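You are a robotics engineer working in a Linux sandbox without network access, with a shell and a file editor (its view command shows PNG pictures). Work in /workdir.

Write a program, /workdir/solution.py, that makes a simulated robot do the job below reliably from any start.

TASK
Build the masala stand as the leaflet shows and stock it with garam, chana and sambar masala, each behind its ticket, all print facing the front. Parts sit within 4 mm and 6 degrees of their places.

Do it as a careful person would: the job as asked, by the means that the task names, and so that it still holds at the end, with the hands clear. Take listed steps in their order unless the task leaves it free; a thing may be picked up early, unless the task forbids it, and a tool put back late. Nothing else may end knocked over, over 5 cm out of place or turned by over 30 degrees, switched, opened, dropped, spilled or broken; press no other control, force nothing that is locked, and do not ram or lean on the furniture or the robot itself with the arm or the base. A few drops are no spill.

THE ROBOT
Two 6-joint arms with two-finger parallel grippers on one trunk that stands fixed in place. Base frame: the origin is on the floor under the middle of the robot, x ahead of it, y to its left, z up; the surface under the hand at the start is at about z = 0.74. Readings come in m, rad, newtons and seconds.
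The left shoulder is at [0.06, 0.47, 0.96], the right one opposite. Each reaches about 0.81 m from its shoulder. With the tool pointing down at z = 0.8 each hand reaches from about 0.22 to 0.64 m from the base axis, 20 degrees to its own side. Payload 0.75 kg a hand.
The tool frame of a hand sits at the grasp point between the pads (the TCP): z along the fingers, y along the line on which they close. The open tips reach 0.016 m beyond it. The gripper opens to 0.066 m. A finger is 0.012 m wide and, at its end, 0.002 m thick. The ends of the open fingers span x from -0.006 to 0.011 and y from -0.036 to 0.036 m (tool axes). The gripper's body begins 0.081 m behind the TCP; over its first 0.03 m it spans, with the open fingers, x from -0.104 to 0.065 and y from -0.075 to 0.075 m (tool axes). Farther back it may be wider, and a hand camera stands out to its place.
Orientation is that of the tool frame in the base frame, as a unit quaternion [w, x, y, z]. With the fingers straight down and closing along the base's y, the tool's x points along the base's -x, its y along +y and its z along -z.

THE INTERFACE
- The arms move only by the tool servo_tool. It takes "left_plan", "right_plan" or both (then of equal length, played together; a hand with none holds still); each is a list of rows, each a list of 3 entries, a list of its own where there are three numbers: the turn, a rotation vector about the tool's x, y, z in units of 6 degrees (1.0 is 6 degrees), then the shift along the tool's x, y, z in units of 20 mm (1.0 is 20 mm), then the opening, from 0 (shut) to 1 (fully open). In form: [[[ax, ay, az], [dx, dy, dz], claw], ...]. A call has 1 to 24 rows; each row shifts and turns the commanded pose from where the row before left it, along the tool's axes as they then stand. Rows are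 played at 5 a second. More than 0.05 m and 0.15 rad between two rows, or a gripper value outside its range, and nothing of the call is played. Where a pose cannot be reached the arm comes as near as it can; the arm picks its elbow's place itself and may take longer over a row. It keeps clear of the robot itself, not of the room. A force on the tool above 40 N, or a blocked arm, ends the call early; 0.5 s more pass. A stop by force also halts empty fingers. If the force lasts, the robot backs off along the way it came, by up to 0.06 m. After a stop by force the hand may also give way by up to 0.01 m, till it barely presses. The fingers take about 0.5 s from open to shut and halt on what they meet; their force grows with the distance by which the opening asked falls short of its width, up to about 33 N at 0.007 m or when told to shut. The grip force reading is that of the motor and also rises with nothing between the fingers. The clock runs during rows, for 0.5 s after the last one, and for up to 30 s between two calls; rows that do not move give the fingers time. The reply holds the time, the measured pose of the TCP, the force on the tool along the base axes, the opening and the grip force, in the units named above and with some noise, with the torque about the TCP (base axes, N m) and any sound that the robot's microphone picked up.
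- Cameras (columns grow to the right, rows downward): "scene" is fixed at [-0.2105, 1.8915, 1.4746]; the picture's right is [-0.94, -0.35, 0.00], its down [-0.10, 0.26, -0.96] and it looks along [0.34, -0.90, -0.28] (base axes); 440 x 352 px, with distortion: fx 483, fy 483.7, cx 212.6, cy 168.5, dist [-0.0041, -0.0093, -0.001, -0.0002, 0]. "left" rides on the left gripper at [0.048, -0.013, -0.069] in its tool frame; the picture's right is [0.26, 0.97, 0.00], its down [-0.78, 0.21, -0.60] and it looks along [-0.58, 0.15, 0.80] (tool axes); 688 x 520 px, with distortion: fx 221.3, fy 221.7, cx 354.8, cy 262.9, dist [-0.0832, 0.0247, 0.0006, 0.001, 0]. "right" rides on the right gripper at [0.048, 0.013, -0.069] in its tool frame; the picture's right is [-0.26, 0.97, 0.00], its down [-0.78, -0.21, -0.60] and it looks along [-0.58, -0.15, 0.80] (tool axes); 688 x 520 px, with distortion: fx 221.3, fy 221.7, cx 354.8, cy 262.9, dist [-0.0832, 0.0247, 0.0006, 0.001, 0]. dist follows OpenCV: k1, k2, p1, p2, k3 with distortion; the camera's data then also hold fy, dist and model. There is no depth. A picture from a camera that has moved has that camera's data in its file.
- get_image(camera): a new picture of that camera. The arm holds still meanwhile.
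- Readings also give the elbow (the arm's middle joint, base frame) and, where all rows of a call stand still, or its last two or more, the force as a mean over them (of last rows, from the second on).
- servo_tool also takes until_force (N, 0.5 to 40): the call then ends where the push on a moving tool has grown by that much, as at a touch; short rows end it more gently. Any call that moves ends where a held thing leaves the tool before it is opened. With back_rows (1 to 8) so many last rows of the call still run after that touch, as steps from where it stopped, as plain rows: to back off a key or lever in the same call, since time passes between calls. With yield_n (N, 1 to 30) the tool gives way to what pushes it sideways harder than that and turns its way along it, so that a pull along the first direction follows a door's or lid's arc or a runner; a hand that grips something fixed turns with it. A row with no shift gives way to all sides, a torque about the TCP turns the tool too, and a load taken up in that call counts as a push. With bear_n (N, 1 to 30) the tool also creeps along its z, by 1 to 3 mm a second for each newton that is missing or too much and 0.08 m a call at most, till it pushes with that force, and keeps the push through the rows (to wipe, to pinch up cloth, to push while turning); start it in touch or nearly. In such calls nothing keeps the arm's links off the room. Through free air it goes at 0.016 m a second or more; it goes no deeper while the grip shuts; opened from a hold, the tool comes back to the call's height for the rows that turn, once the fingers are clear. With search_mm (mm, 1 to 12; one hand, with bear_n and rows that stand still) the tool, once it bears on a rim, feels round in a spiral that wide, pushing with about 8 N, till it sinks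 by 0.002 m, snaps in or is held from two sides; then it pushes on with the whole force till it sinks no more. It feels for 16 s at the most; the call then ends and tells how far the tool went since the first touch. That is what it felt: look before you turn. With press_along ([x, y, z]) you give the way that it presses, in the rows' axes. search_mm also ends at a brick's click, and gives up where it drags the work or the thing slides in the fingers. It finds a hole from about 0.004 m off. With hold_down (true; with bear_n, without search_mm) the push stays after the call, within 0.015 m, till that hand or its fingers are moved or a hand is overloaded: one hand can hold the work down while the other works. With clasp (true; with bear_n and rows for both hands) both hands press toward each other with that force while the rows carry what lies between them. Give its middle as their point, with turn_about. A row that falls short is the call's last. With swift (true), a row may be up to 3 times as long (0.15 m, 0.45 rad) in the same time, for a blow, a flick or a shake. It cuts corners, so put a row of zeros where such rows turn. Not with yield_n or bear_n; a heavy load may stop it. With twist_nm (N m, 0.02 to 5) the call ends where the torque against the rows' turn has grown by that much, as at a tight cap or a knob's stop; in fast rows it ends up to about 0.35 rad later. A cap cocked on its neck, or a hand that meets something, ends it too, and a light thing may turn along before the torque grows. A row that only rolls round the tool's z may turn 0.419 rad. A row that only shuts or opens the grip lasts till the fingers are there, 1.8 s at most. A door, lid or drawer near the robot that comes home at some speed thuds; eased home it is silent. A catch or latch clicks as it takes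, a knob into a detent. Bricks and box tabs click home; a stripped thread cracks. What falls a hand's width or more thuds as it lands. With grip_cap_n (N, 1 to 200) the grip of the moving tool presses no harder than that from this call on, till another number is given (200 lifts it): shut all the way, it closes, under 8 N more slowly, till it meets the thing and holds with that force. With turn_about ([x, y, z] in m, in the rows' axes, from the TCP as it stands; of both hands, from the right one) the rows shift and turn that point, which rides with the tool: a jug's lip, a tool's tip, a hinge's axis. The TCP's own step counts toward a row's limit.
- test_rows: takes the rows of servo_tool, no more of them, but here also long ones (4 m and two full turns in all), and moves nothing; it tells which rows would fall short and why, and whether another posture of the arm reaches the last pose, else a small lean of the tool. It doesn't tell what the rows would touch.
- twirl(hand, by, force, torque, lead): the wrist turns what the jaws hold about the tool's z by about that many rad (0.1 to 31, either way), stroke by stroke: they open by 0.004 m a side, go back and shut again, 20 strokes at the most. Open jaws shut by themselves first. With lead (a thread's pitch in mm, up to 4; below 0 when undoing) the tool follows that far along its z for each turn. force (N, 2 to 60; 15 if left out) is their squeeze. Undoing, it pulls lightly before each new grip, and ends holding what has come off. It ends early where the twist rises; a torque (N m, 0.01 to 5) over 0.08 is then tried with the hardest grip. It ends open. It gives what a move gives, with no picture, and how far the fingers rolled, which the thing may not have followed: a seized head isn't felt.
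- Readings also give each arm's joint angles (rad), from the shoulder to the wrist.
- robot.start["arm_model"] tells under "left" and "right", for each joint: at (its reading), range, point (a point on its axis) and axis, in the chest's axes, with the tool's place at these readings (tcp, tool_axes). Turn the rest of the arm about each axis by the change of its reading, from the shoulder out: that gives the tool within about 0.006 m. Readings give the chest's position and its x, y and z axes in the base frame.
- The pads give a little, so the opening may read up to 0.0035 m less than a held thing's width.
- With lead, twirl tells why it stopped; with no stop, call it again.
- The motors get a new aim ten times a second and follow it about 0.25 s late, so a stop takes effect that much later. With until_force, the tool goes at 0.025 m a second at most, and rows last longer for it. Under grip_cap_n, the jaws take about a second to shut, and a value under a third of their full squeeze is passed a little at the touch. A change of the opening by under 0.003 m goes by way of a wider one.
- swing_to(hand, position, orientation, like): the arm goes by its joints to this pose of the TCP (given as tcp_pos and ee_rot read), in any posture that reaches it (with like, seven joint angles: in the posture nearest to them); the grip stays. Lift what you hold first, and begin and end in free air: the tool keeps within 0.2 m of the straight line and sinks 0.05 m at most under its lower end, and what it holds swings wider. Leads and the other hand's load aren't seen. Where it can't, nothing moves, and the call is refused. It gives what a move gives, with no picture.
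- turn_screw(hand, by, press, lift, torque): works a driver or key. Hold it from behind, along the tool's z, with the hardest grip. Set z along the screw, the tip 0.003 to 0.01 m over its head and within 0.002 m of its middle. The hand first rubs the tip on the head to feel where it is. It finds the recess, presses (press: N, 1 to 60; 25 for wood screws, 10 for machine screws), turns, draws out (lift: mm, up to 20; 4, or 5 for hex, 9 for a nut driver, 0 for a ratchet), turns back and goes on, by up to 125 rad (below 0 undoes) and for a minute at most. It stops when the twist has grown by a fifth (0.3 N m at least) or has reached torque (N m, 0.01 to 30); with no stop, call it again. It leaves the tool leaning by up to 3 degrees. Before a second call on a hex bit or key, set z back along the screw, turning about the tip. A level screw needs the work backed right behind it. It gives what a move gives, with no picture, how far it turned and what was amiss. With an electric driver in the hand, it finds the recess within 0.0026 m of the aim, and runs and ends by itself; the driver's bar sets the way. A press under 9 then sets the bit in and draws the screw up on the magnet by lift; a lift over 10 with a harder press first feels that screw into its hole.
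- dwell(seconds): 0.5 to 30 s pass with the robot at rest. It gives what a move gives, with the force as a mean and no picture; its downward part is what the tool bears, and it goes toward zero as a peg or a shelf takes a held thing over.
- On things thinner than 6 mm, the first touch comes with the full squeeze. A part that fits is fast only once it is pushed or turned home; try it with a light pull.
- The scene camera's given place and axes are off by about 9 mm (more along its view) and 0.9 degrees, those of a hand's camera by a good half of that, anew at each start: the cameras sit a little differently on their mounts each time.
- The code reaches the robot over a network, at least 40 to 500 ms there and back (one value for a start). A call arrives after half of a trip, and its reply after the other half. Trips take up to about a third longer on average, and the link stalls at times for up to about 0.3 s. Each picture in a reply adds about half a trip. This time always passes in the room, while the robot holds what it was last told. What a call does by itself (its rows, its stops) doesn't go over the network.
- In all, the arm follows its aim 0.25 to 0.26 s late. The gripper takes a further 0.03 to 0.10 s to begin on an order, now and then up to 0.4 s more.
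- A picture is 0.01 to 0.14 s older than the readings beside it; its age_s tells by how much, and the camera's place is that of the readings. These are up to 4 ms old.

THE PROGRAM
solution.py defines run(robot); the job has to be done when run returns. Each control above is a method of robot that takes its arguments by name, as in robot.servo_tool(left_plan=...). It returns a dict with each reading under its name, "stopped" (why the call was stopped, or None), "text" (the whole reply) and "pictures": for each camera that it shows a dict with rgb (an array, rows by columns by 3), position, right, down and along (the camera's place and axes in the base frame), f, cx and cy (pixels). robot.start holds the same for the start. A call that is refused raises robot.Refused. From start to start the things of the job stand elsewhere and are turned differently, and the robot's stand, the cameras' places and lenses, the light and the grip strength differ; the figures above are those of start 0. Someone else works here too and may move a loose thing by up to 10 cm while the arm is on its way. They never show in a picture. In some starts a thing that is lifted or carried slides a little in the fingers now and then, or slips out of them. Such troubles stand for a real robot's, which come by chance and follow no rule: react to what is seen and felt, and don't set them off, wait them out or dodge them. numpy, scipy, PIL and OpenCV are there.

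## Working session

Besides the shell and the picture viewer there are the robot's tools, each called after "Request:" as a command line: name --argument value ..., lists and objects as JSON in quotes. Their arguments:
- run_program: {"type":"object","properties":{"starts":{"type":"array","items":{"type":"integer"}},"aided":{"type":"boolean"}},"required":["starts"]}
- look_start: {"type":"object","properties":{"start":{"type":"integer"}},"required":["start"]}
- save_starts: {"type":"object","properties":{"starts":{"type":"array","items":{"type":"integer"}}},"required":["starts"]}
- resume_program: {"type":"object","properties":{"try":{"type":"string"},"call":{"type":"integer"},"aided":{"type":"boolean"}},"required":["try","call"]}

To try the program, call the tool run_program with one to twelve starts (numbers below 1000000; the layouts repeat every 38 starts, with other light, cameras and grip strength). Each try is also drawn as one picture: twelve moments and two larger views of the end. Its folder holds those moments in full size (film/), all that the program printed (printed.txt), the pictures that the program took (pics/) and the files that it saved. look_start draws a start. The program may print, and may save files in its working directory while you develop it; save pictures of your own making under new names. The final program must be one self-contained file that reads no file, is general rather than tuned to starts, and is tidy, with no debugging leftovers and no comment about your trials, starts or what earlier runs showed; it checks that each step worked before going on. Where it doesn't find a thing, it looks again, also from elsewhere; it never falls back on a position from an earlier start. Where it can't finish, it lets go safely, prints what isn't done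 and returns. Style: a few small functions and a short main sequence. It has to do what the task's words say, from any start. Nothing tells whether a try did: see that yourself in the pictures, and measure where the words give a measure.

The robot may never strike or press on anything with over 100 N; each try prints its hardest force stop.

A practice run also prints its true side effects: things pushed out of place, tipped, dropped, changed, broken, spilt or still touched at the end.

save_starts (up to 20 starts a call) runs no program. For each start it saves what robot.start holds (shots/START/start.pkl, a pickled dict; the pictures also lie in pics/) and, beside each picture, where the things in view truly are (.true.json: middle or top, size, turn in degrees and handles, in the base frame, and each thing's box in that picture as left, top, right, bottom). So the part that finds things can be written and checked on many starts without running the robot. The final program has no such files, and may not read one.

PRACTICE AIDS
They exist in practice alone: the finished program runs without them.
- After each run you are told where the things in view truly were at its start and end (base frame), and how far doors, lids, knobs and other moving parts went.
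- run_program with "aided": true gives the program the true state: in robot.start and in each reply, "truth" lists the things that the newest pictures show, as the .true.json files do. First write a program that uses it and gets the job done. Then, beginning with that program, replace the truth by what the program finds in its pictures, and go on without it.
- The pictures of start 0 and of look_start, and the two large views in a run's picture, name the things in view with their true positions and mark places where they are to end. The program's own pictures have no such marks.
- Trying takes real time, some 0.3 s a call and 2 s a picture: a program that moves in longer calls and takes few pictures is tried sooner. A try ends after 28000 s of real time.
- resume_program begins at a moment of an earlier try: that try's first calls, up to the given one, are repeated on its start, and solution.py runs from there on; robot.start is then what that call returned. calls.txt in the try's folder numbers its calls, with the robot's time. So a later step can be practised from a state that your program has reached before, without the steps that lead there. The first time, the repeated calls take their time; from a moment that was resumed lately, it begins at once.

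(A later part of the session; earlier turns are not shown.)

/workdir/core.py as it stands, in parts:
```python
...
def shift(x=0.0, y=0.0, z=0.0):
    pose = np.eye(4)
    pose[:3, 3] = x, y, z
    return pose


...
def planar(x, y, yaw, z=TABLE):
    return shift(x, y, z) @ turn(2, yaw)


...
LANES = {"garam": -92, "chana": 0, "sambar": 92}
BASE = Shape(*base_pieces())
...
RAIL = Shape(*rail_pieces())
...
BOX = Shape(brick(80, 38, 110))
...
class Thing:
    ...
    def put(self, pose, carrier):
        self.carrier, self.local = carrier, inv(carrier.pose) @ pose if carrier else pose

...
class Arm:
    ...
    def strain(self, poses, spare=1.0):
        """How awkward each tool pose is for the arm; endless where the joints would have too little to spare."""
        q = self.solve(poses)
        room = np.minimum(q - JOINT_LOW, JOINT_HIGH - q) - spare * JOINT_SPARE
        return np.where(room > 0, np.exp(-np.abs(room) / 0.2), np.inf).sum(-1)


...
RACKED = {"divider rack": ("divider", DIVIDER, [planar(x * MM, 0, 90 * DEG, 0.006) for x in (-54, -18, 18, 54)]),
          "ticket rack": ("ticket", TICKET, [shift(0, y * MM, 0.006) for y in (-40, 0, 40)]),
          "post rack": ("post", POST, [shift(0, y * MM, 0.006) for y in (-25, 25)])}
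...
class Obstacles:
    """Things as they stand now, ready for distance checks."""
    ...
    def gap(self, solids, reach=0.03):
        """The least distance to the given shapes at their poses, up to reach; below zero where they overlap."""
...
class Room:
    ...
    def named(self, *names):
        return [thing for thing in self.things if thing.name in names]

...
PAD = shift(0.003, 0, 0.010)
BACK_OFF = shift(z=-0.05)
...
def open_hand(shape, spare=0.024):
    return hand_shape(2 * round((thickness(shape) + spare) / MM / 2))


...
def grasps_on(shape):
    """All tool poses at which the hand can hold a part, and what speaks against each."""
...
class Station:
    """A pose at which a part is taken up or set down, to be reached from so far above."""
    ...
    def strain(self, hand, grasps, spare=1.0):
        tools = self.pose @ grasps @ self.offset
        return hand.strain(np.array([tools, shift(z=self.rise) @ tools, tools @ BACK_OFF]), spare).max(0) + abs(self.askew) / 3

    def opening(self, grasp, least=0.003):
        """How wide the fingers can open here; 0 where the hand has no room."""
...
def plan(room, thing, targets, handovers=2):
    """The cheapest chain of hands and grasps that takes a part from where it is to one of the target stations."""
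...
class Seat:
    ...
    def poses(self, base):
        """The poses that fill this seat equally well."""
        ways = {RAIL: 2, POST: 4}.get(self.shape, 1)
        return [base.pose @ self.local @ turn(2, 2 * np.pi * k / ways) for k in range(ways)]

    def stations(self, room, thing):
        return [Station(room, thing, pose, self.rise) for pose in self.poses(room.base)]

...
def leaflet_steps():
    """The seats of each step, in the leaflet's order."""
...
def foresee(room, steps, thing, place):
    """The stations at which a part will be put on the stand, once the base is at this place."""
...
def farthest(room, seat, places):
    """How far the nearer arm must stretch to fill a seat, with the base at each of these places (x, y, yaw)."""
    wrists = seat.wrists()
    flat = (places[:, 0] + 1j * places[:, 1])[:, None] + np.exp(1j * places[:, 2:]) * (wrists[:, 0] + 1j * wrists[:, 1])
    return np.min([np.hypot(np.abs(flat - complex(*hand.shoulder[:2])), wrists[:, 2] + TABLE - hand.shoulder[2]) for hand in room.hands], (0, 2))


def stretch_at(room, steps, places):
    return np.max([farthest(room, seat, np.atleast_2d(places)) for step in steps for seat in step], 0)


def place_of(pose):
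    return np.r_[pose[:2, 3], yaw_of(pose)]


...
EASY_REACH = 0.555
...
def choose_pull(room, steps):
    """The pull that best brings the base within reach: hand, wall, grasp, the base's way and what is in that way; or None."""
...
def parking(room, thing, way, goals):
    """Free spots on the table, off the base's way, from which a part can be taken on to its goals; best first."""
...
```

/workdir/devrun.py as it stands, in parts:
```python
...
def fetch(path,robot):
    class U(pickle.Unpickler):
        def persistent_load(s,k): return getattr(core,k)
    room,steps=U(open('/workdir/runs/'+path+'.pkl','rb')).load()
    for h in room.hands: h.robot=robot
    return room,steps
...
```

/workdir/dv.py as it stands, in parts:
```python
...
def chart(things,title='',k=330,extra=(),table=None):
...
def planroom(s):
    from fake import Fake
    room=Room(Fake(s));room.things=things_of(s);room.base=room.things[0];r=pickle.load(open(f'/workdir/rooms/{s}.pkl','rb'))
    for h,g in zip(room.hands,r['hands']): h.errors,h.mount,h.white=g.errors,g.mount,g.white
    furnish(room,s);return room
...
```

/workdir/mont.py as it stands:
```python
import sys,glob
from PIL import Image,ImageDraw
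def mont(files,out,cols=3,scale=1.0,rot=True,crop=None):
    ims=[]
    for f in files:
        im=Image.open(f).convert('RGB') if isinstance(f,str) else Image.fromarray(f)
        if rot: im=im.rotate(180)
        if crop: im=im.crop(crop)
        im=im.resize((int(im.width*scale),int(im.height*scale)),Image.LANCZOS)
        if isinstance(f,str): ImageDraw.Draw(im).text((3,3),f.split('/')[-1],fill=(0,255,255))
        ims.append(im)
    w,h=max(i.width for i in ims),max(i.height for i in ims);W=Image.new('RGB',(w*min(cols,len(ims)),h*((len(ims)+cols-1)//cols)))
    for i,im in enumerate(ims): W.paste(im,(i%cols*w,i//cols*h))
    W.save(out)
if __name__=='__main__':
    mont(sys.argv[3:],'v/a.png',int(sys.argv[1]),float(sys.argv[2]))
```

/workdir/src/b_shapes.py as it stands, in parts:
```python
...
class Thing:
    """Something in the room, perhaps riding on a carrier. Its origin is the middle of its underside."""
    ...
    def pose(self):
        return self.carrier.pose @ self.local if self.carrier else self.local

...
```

View /workdir/v/a.png

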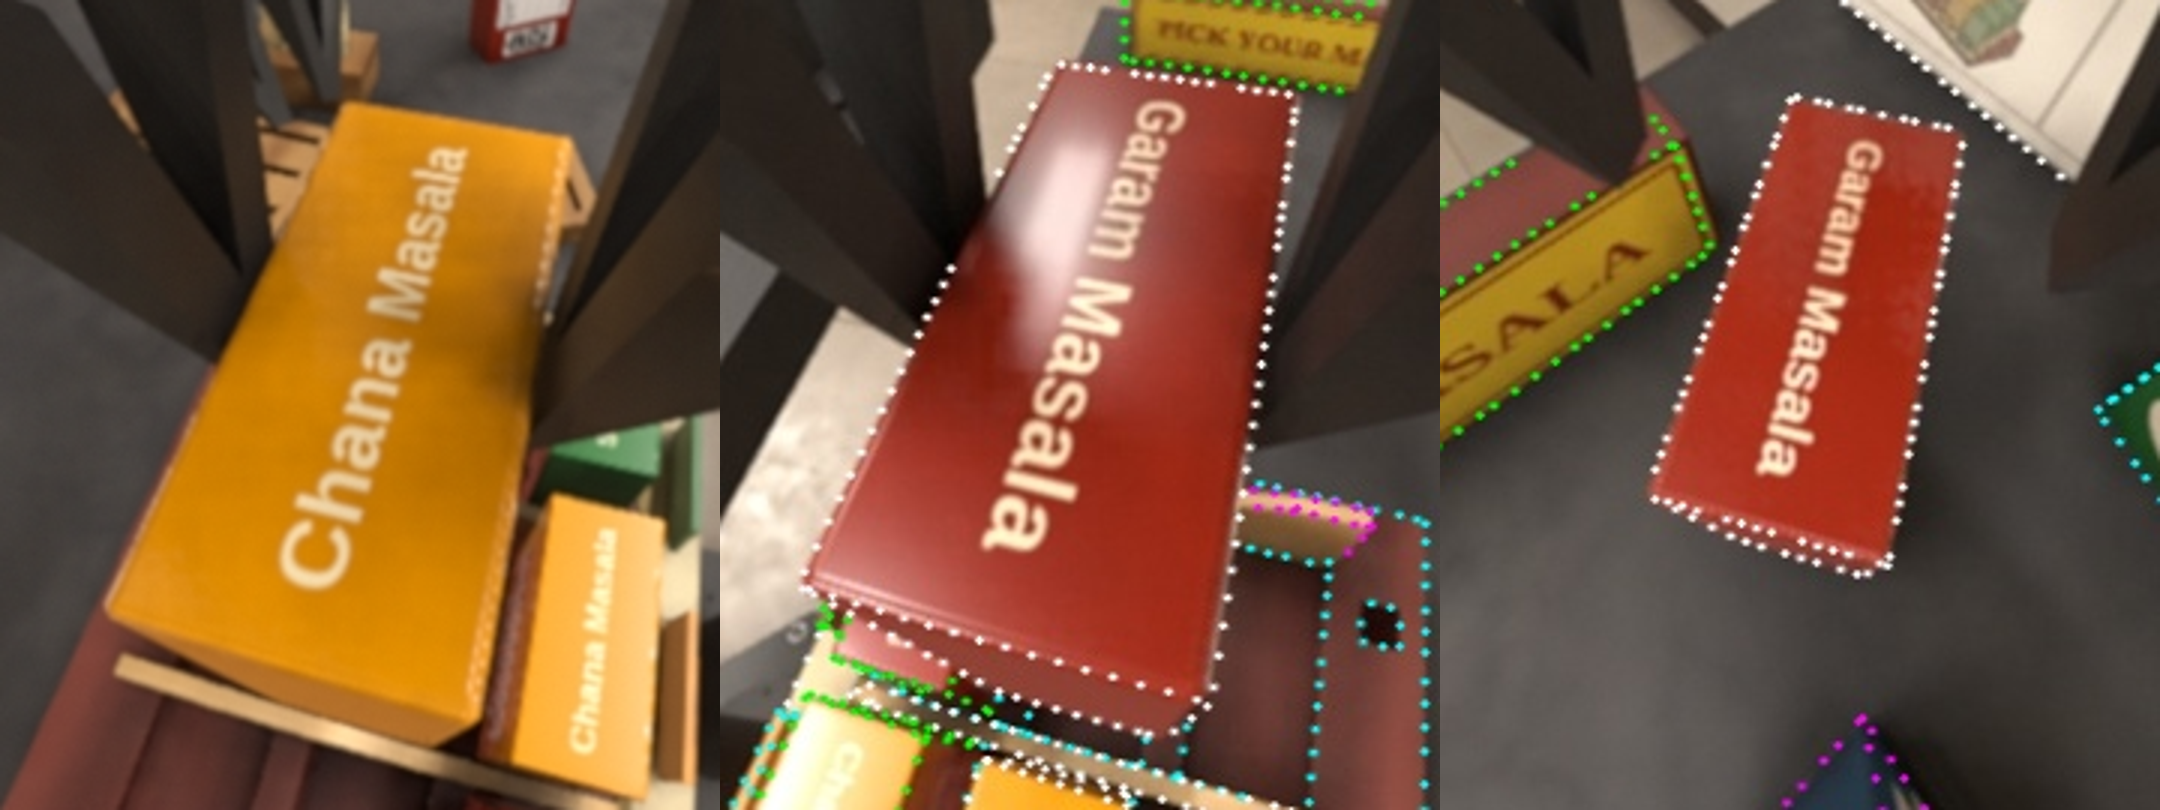

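```bash
cd /workdir; cat > t28.py <<'E'
from dv import *
import sys
ims=[]
for s in map(int,sys.argv[1:]):
    room=planroom(s);steps=leaflet_steps();F=lambda:stretch_at(room,steps,place_of(room.base.pose))[0];extra=[Thing('base',BASE,room.base.pose)]
    for n in range(4):
        choice=F()>EASY_REACH+.015 and choose_pull(room,steps)
        if not choice: break
        hand,wall,grasp,way,loose=choice
        for t in loose:
            spots=parking(room,t,way,foresee(room,steps,t,way[-1]))[:30]
            p=plan(room,t,[Station(room,t,x) for x in spots]) if len(spots) else None
            if p and p.chain: t.local=p.target.pose
        room.base.local=planar(*way[-1])
    ims.append(chart(room.things,s,k=380,extra=extra+[room.table]))
mont(ims,'v/a.png',3,1,False)
E
OMP_NUM_THREADS=1 python t28.py 1 2 5 11 17 20 23 27 30 34 36 13
```

```text
(no output)
```

View /workdir/v/a.png

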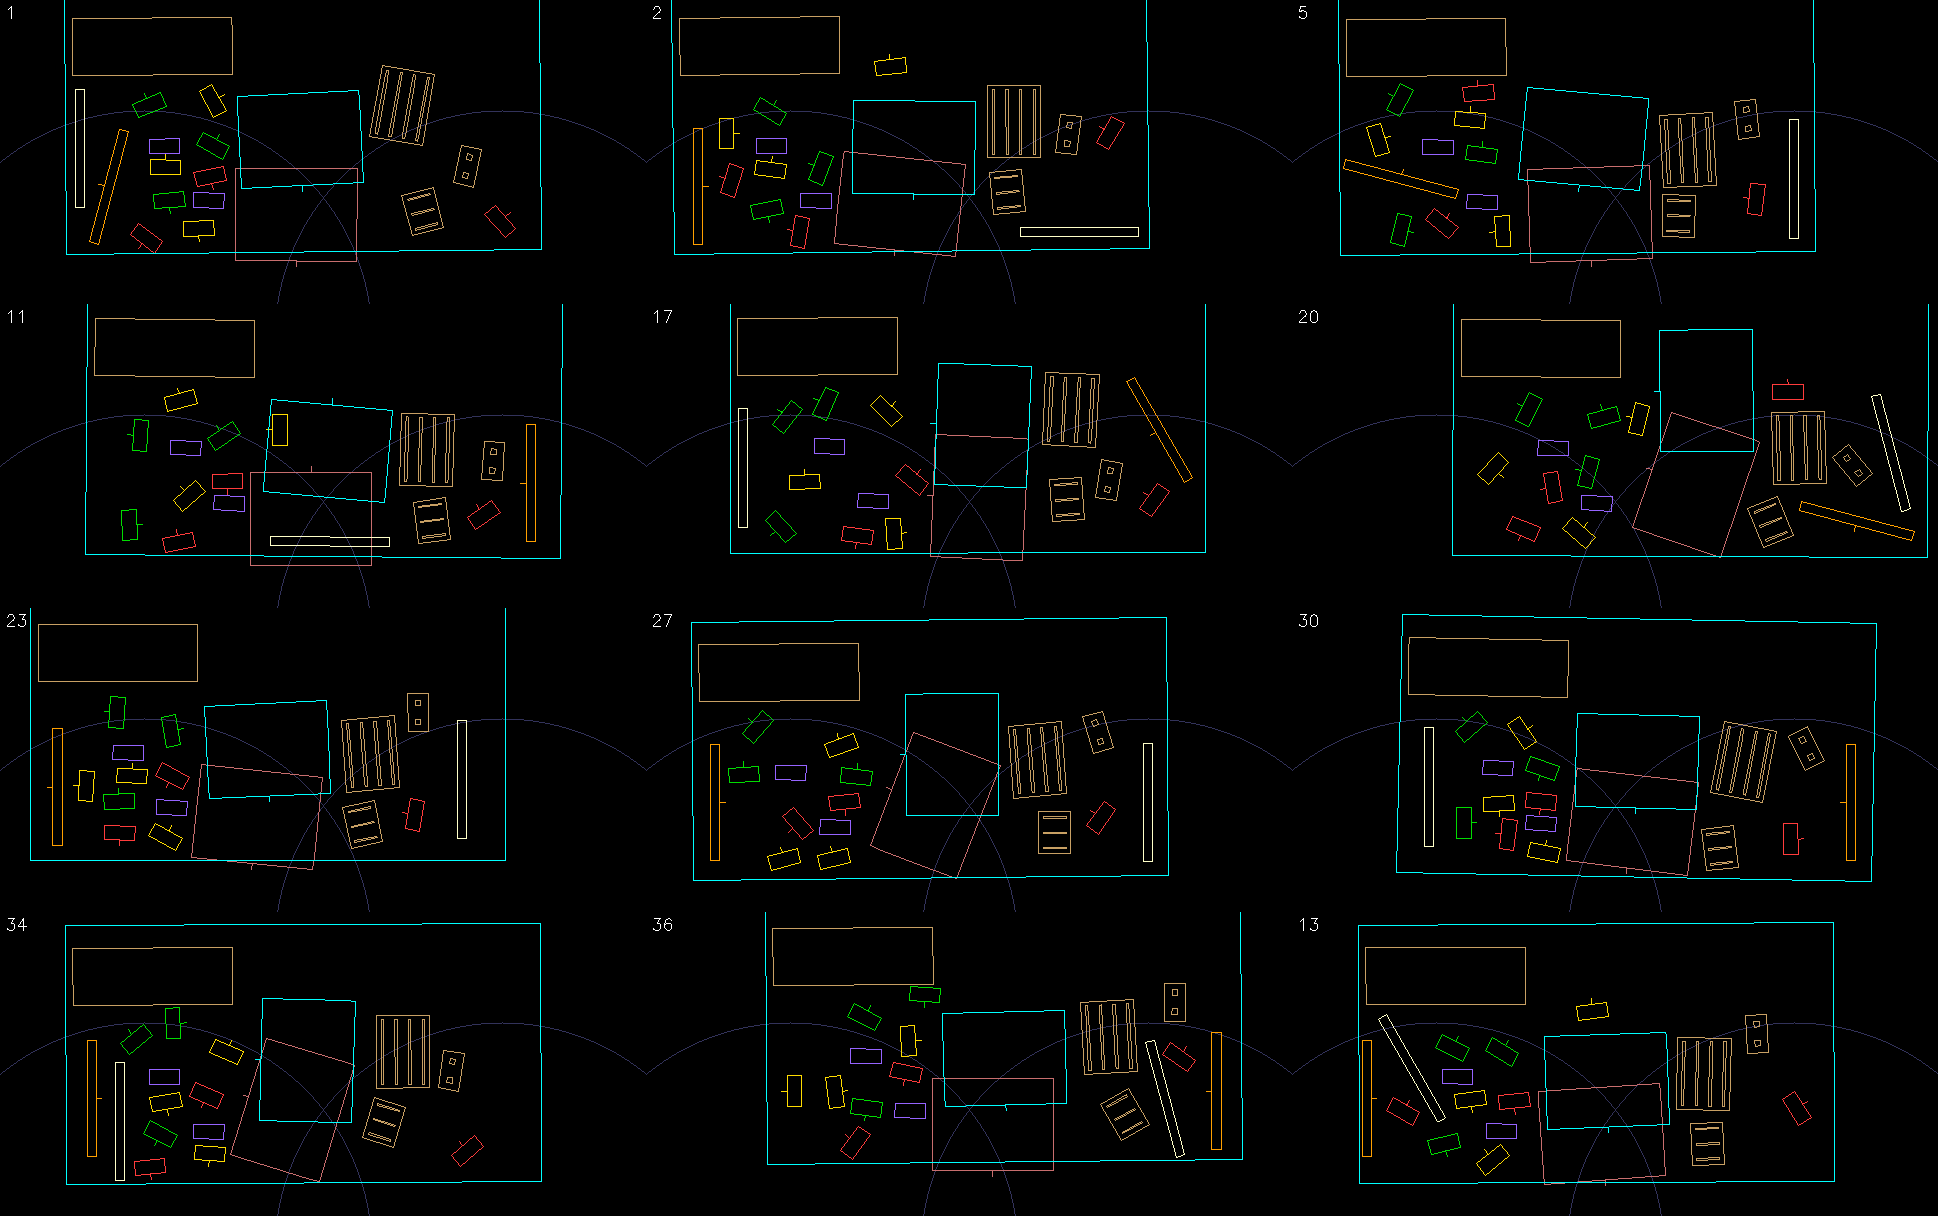

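```bash
cd /workdir; cat > t29.py <<'E'
from dv import *
import sys,collections
for s in range(38):
    room=planroom(s);out=[]
    for t in room.named(*LANES):
        g=min(Obstacles([o]).gap([(t.shape,t.pose)],.05) for o in room.named('other'))
        if g<.028: out.append(f'gap{g*1e3:.0f}')
    room.things=[t for t in room.things if t.name in('other','leaflet',*RACKED,*LANES)];all_=room.things
    for t in room.named(*LANES):
        room.things=[o for o in all_ if o is t or o.name not in LANES]
        G,own=grasps_on(BOX);res=None;why=collections.Counter();first=None
        for a in (0,10,20,28,35,40,45,50):
            for sg in (1,-1):
                st=Station(room,t,t.pose,askew=a*sg)
                for h in room.hands:
                    for k in np.flatnonzero(np.isfinite(st.strain(h,G))):
                        first=a if first is None else first
                        if st.opening(G[k]): res=res or f'{a}{h.name[0]}({(G[k]@PAD)[0,3]*1e3:.0f},{(G[k]@PAD)[2,3]*1e3:.0f},t{np.degrees(np.arccos(-G[k][2,2])):.0f})';break
                        tool=t.pose@G[k]@st.offset
                        for o in room.fixtures+room.things:
                            if Obstacles([o]).gap([(open_hand(BOX,.028 if a else .012),tool),(open_hand(BOX,.028 if a else .012),tool@BACK_OFF)],.01)<.003: why[o.name]+=1
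            if res: break
        if not res or not res.startswith('0'): out.append(f'{t.pose[:2,3]*1e3} first {first} -> {res} {dict(why)}')
    print(s,*out,flush=True)
E
OMP_NUM_THREADS=1 python t29.py
```

```text
0 gap23 gap14 gap21
1 gap14 gap16 gap22 [511.6 415.8] first 0 -> None {'table': 284, 'other': 2341, 'chana': 886}
2 gap22 gap19 gap24 gap26 gap17 [775.2 207. ] first 45 -> None {'chana': 3}
3 gap19 gap19 gap22 [ 682.2 -530. ] first 10 -> 10r(0,95,t60) {}
4 gap14 gap24 gap25
5 gap17 [705.6 360.3] first 20 -> None {'other': 264, 'garam': 662, 'table': 45}
6 gap22 gap19 gap18 gap25
7 gap23 gap15
8 gap23 gap27 gap16
9 gap16 gap23 [604.3 146.3] first 10 -> 10l(0,95,t52) {}
10 gap20 gap18 gap21
11 gap17 gap24 gap15 gap15 [485.  252.4] first 0 -> None {'other': 2186, 'table': 234, 'garam': 909} [697.1 375.2] first 10 -> 10l(0,95,t60) {}
12 gap20 gap23 gap14 gap17
13 gap18 gap12 gap16 [689.3  59.5] first 28 -> 28l(22,95,t60) {}
14 gap17 gap28 gap19 gap25 gap16 [706.4 334.4] first 20 -> 20l(0,95,t40) {}
15 gap21 gap17
16 gap27 gap26 [634.  192.5] first 10 -> 10l(0,95,t52) {}
17 gap24 [669.2 219.4] first 10 -> 10l(0,95,t40) {}
18 gap24 gap20 gap28 [630.7 141.9] first 10 -> 10l(0,95,t60) {}
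19 gap10 gap23 gap12 gap23
20 gap22 gap16 [ 719.8 -454.2] first 20 -> 28r(0,95,t35) {'garam': 17} [647.6 -62. ] first 10 -> 10r(22,95,t60) {} [653.   30.1] first 10 -> None {'other': 117, 'sambar': 89, 'table': 3}
21 gap24 gap21
22 gap22 gap12 gap12
23 gap22 gap21 gap21
24 gap20 gap23
25 gap28 gap17 [654.7 130.2] first 10 -> 10l(0,95,t45) {'other': 3}
26 gap20 gap25 gap24 gap24
27 gap22 gap14
28 gap21 gap13
29 gap25 gap19 [652.9 371.8] first 10 -> 10l(0,95,t28) {}
30 gap18 gap22 gap27 [441.8 195.9] first 0 -> None {'other': 2176, 'table': 239, 'garam': 923}
31 gap17 gap17 gap16
32 gap21 gap23 gap17
33 gap21 gap28
34 gap22 gap17
35 gap21 gap26 gap23
36 gap26 gap24 [674.3 275.8] first 20 -> 20l(0,95,t10) {} [734.2 117.2] first 50 -> None {'other': 1, 'sambar': 1}
37 gap24 gap26 gap22
```

```bash
cd /workdir; cat > t30.py <<'E'
from dv import *
from devrun import fetch
import sys,collections
def gname(g): return f'({(g@PAD)[0,3]*1e3:.0f},{(g@PAD)[2,3]*1e3:.0f},t{np.degrees(np.arctan2(g[0,2],-g[2,2])):.0f})'
def why(room,t,targets):
    G,own=grasps_on(t.shape)
    for n,st in [('src',Station(room,t,t.pose))]+[('tgt',x) for x in targets]:
        for h in room.hands:
            ks=np.flatnonzero(np.isfinite(st.strain(h,G)));ok=[k for k in ks if st.opening(G[k])];c=collections.Counter()
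            for k in ks:
                for o in room.fixtures+st.others:
                    if k not in ok and Obstacles([o]).gap([(open_hand(t.shape,.012),shift(z=.009*(t.shape is RAIL and n=='tgt'))@st.pose@G[k])],.01)<.003: c[o.name]+=1
            print('  ',n,h.name,len(G),len(ks),len(ok),dict(c),*sorted({gname(G[k]) for k in ok})[:14])
if __name__=='__main__':
    room,steps=fetch('028_start3/k307',None);t=room.named('rail')[0];why(room,t,steps[1][0].stations(room,t))
    for s in map(int,sys.argv[1:]):
        room=planroom(s);steps=leaflet_steps();F=lambda:stretch_at(room,steps,place_of(room.base.pose))[0];print('==',s)
        for n in range(4):
            choice=F()>EASY_REACH+.015 and choose_pull(room,steps)
            if not choice: break
            hand,wall,grasp,way,loose=choice
            for t in loose:
                spots=parking(room,t,way,foresee(room,steps,t,way[-1]))[:30]
                p=plan(room,t,[Station(room,t,x) for x in spots]) if len(spots) else None
                if p and p.chain: t.local=p.target.pose
                else: print('park fail',t.name,len(spots),[tuple(place_of(x).round(2).tolist()) for x in spots[:8]]);why(room,t,[Station(room,t,x) for x in spots[:1]])
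            room.base.local=planar(*way[-1])
        print(place_of(room.base.pose).round(2).tolist())
        for step in steps[:3]:
            for seat in step:
                p=min((plan(room,t,seat.stations(room,t)) for t in room.named(seat.name) if t.carrier is not room.base),key=lambda o:o.cost)
                if not p.chain: print(seat.name,farthest(room,seat,place_of(room.base.pose)[None]).round(3).tolist());why(room,p.thing,seat.stations(room,p.thing))
                p.thing.put(seat.poses(room.base)[0],room.base);seat.part=p.thing
E
OMP_NUM_THREADS=1 python t30.py 11 17 | cut -c1-300
```

```text
   src left 112 93 0 {'other': 64, 'sambar': 49, 'table': 20}
   src right 112 0 0 {}
   tgt left 112 49 15 {'divider': 34, 'base': 14} (-20,16,t-10) (-20,16,t-20) (-20,16,t-28) (-20,16,t-35) (0,16,t-10) (0,16,t-20) (0,16,t0) (20,16,t0)
   tgt right 112 53 19 {'divider': 34, 'base': 14} (-20,16,t-10) (-20,16,t-20) (-20,16,t-28) (-20,16,t-35) (-20,16,t0) (0,16,t-10) (0,16,t-20) (0,16,t0) (20,16,t0) (20,16,t10)
   tgt left 112 49 15 {'base': 14, 'divider': 34} (-20,16,t0) (0,16,t0) (0,16,t10) (0,16,t20) (20,16,t10) (20,16,t20) (20,16,t28) (20,16,t35)
   tgt right 112 53 19 {'base': 14, 'divider': 34} (-20,16,t-10) (-20,16,t0) (0,16,t0) (0,16,t10) (0,16,t20) (20,16,t0) (20,16,t10) (20,16,t20) (20,16,t28) (20,16,t35)
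== 11
park fail rail 30 [(0.46, -0.59, 0.0), (0.46, -0.59, 3.14), (0.48, -0.59, 0.0), (0.48, -0.59, 3.14), (0.5, -0.59, 0.0), (0.62, -0.38, 0.0), (0.6, -0.38, 0.0), (0.5, -0.59, 3.14)]
   src left 112 55 39 {'chana': 2, 'table': 12} (-20,16,t-10) (-20,16,t-20) (-20,16,t-28) (-20,16,t-35) (-20,16,t-40) (-20,16,t-45) (-20,16,t0) (0,16,t-10) (0,16,t-20) (0,16,t-28) (0,16,t-35) (0,16,t-40) (0,16,t-45) (0,16,t0)
   src right 112 61 48 {'table': 13} (-20,16,t-10) (-20,16,t-20) (-20,16,t0) (-20,16,t10) (-20,16,t20) (-20,16,t28) (-20,16,t35) (-20,16,t40) (-20,16,t45) (0,16,t-10) (0,16,t0) (0,16,t10) (0,16,t20) (0,16,t28)
   tgt left 112 0 0 {}
   tgt right 112 50 0 {'sign': 50}
[0.39, 0.03, 1.57]
rail [0.566]
   src left 112 55 0 {'base': 55, 'divider': 99, 'table': 12}
   src right 112 61 0 {'base': 61, 'divider': 105, 'table': 13}
   tgt left 112 40 9 {'divider': 34, 'garam': 7, 'base': 11} (-20,16,t-20) (-20,16,t-28) (-20,16,t-35) (0,16,t-10) (0,16,t-20)
   tgt right 112 19 0 {'divider': 23, 'base': 5}
   tgt left 112 40 9 {'base': 11, 'divider': 34, 'garam': 7} (0,16,t10) (0,16,t20) (20,16,t20) (20,16,t28) (20,16,t35)
   tgt right 112 19 0 {'divider': 23, 'base': 5}
== 17
[0.44, -0.03, 3.09]
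rail [0.499]
   src left 112 55 36 {'sambar': 3, 'table': 12} (-20,16,t-10) (-20,16,t-20) (-20,16,t-28) (-20,16,t-35) (-20,16,t-40) (-20,16,t-45) (-20,16,t0) (-20,16,t10) (-20,16,t20) (0,16,t-10) (0,16,t-20) (0,16,t-28) (0,16,t-35) (0,16,t-40)
   src right 112 0 0 {}
   tgt left 112 57 0 {'divider': 34, 'base': 16, 'garam': 33}
   tgt right 112 0 0 {}
   tgt left 112 57 0 {'garam': 33, 'base': 16, 'divider': 34}
   tgt right 112 0 0 {}
garam ticket [0.522]
   src left 270 0 0 {}
   src right 270 185 22 {'table': 31, 'ticket rack': 80, 'post rack': 48, 'post': 144, 'garam': 35, 'base': 49, 'divider': 25, 'chana ticket': 39, 'sambar ticket': 39} (-16,32,t-10) (-16,32,t0) (-16,32,t10) (-16,32,t20) (-16,32,t28) (0,32,t-10) (0,32,t0) (0,32,t10) (0,32,t20) (0,32,t28) (16,32,t0) (
   tgt left 270 90 10 {'table': 14, 'base': 36, 'divider': 99, 'rail': 51, 'garam': 79} (-16,32,t-20) (-16,32,t-28) (0,32,t-10) (0,32,t-20) (0,32,t-28) (16,32,t-10)
   tgt right 270 0 0 {}
chana ticket [0.462]
   src left 270 0 0 {}
   src right 270 171 17 {'table': 24, 'ticket rack': 72, 'post rack': 44, 'post': 187, 'divider': 35, 'base': 41, 'garam': 9} (-16,32,t-10) (-16,32,t0) (-16,32,t10) (-16,32,t20) (0,32,t-10) (0,32,t0) (0,32,t10) (0,32,t20) (0,32,t28) (16,32,t0) (16,32,t10) (16,32,t20) (16,32,t28) (16,32,t35)
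   tgt left 270 116 23 {'table': 19, 'base': 41, 'divider': 104, 'rail': 63, 'garam': 23} (-16,32,t-28) (-16,32,t-35) (-16,32,t-40) (-16,32,t-45) (0,32,t-10) (0,32,t-20) (0,32,t-28) (0,32,t-35) (0,32,t-40) (16,32,t-10) (16,32,t-20) (16,32,t-28) (16,32,t0)
   tgt right 270 0 0 {}
```

```bash
cd /workdir && wc -l src/*.py && cat solution.py && cat build.sh
```

```text
   85 src/a_geometry.py
  123 src/b_shapes.py
   77 src/c_arm.py
  170 src/d_view.py
  121 src/e_fit.py
  138 src/f_find.py
  172 src/g_hand.py
  206 src/h_room.py
  131 src/i_plan.py
  178 src/j_stand.py
  218 src/k_act.py
   67 src/l_seat.py
   54 src/m_job.py
    6 src/y_dev.py
 1746 total
import sys,time; sys.path.insert(0,'/workdir')
from core import *
from devrun import *
def run(robot):
    robot=Rec(robot);room=Room(robot);steps=leaflet_steps();watch(room,steps)
    try:
        survey(room)
        keep(room,f'k{len(robot.log)-1}',steps)
        persist(room,place_base,steps)
        build(room,steps)
        for h in room.hands: room.rest(h)
        print('DONE')
    except Exception: traceback.print_exc(file=sys.stdout)
    robot.save()
    print(' '*2500)
cat /workdir/src/[a-y]_*.py > /workdir/core.py
```

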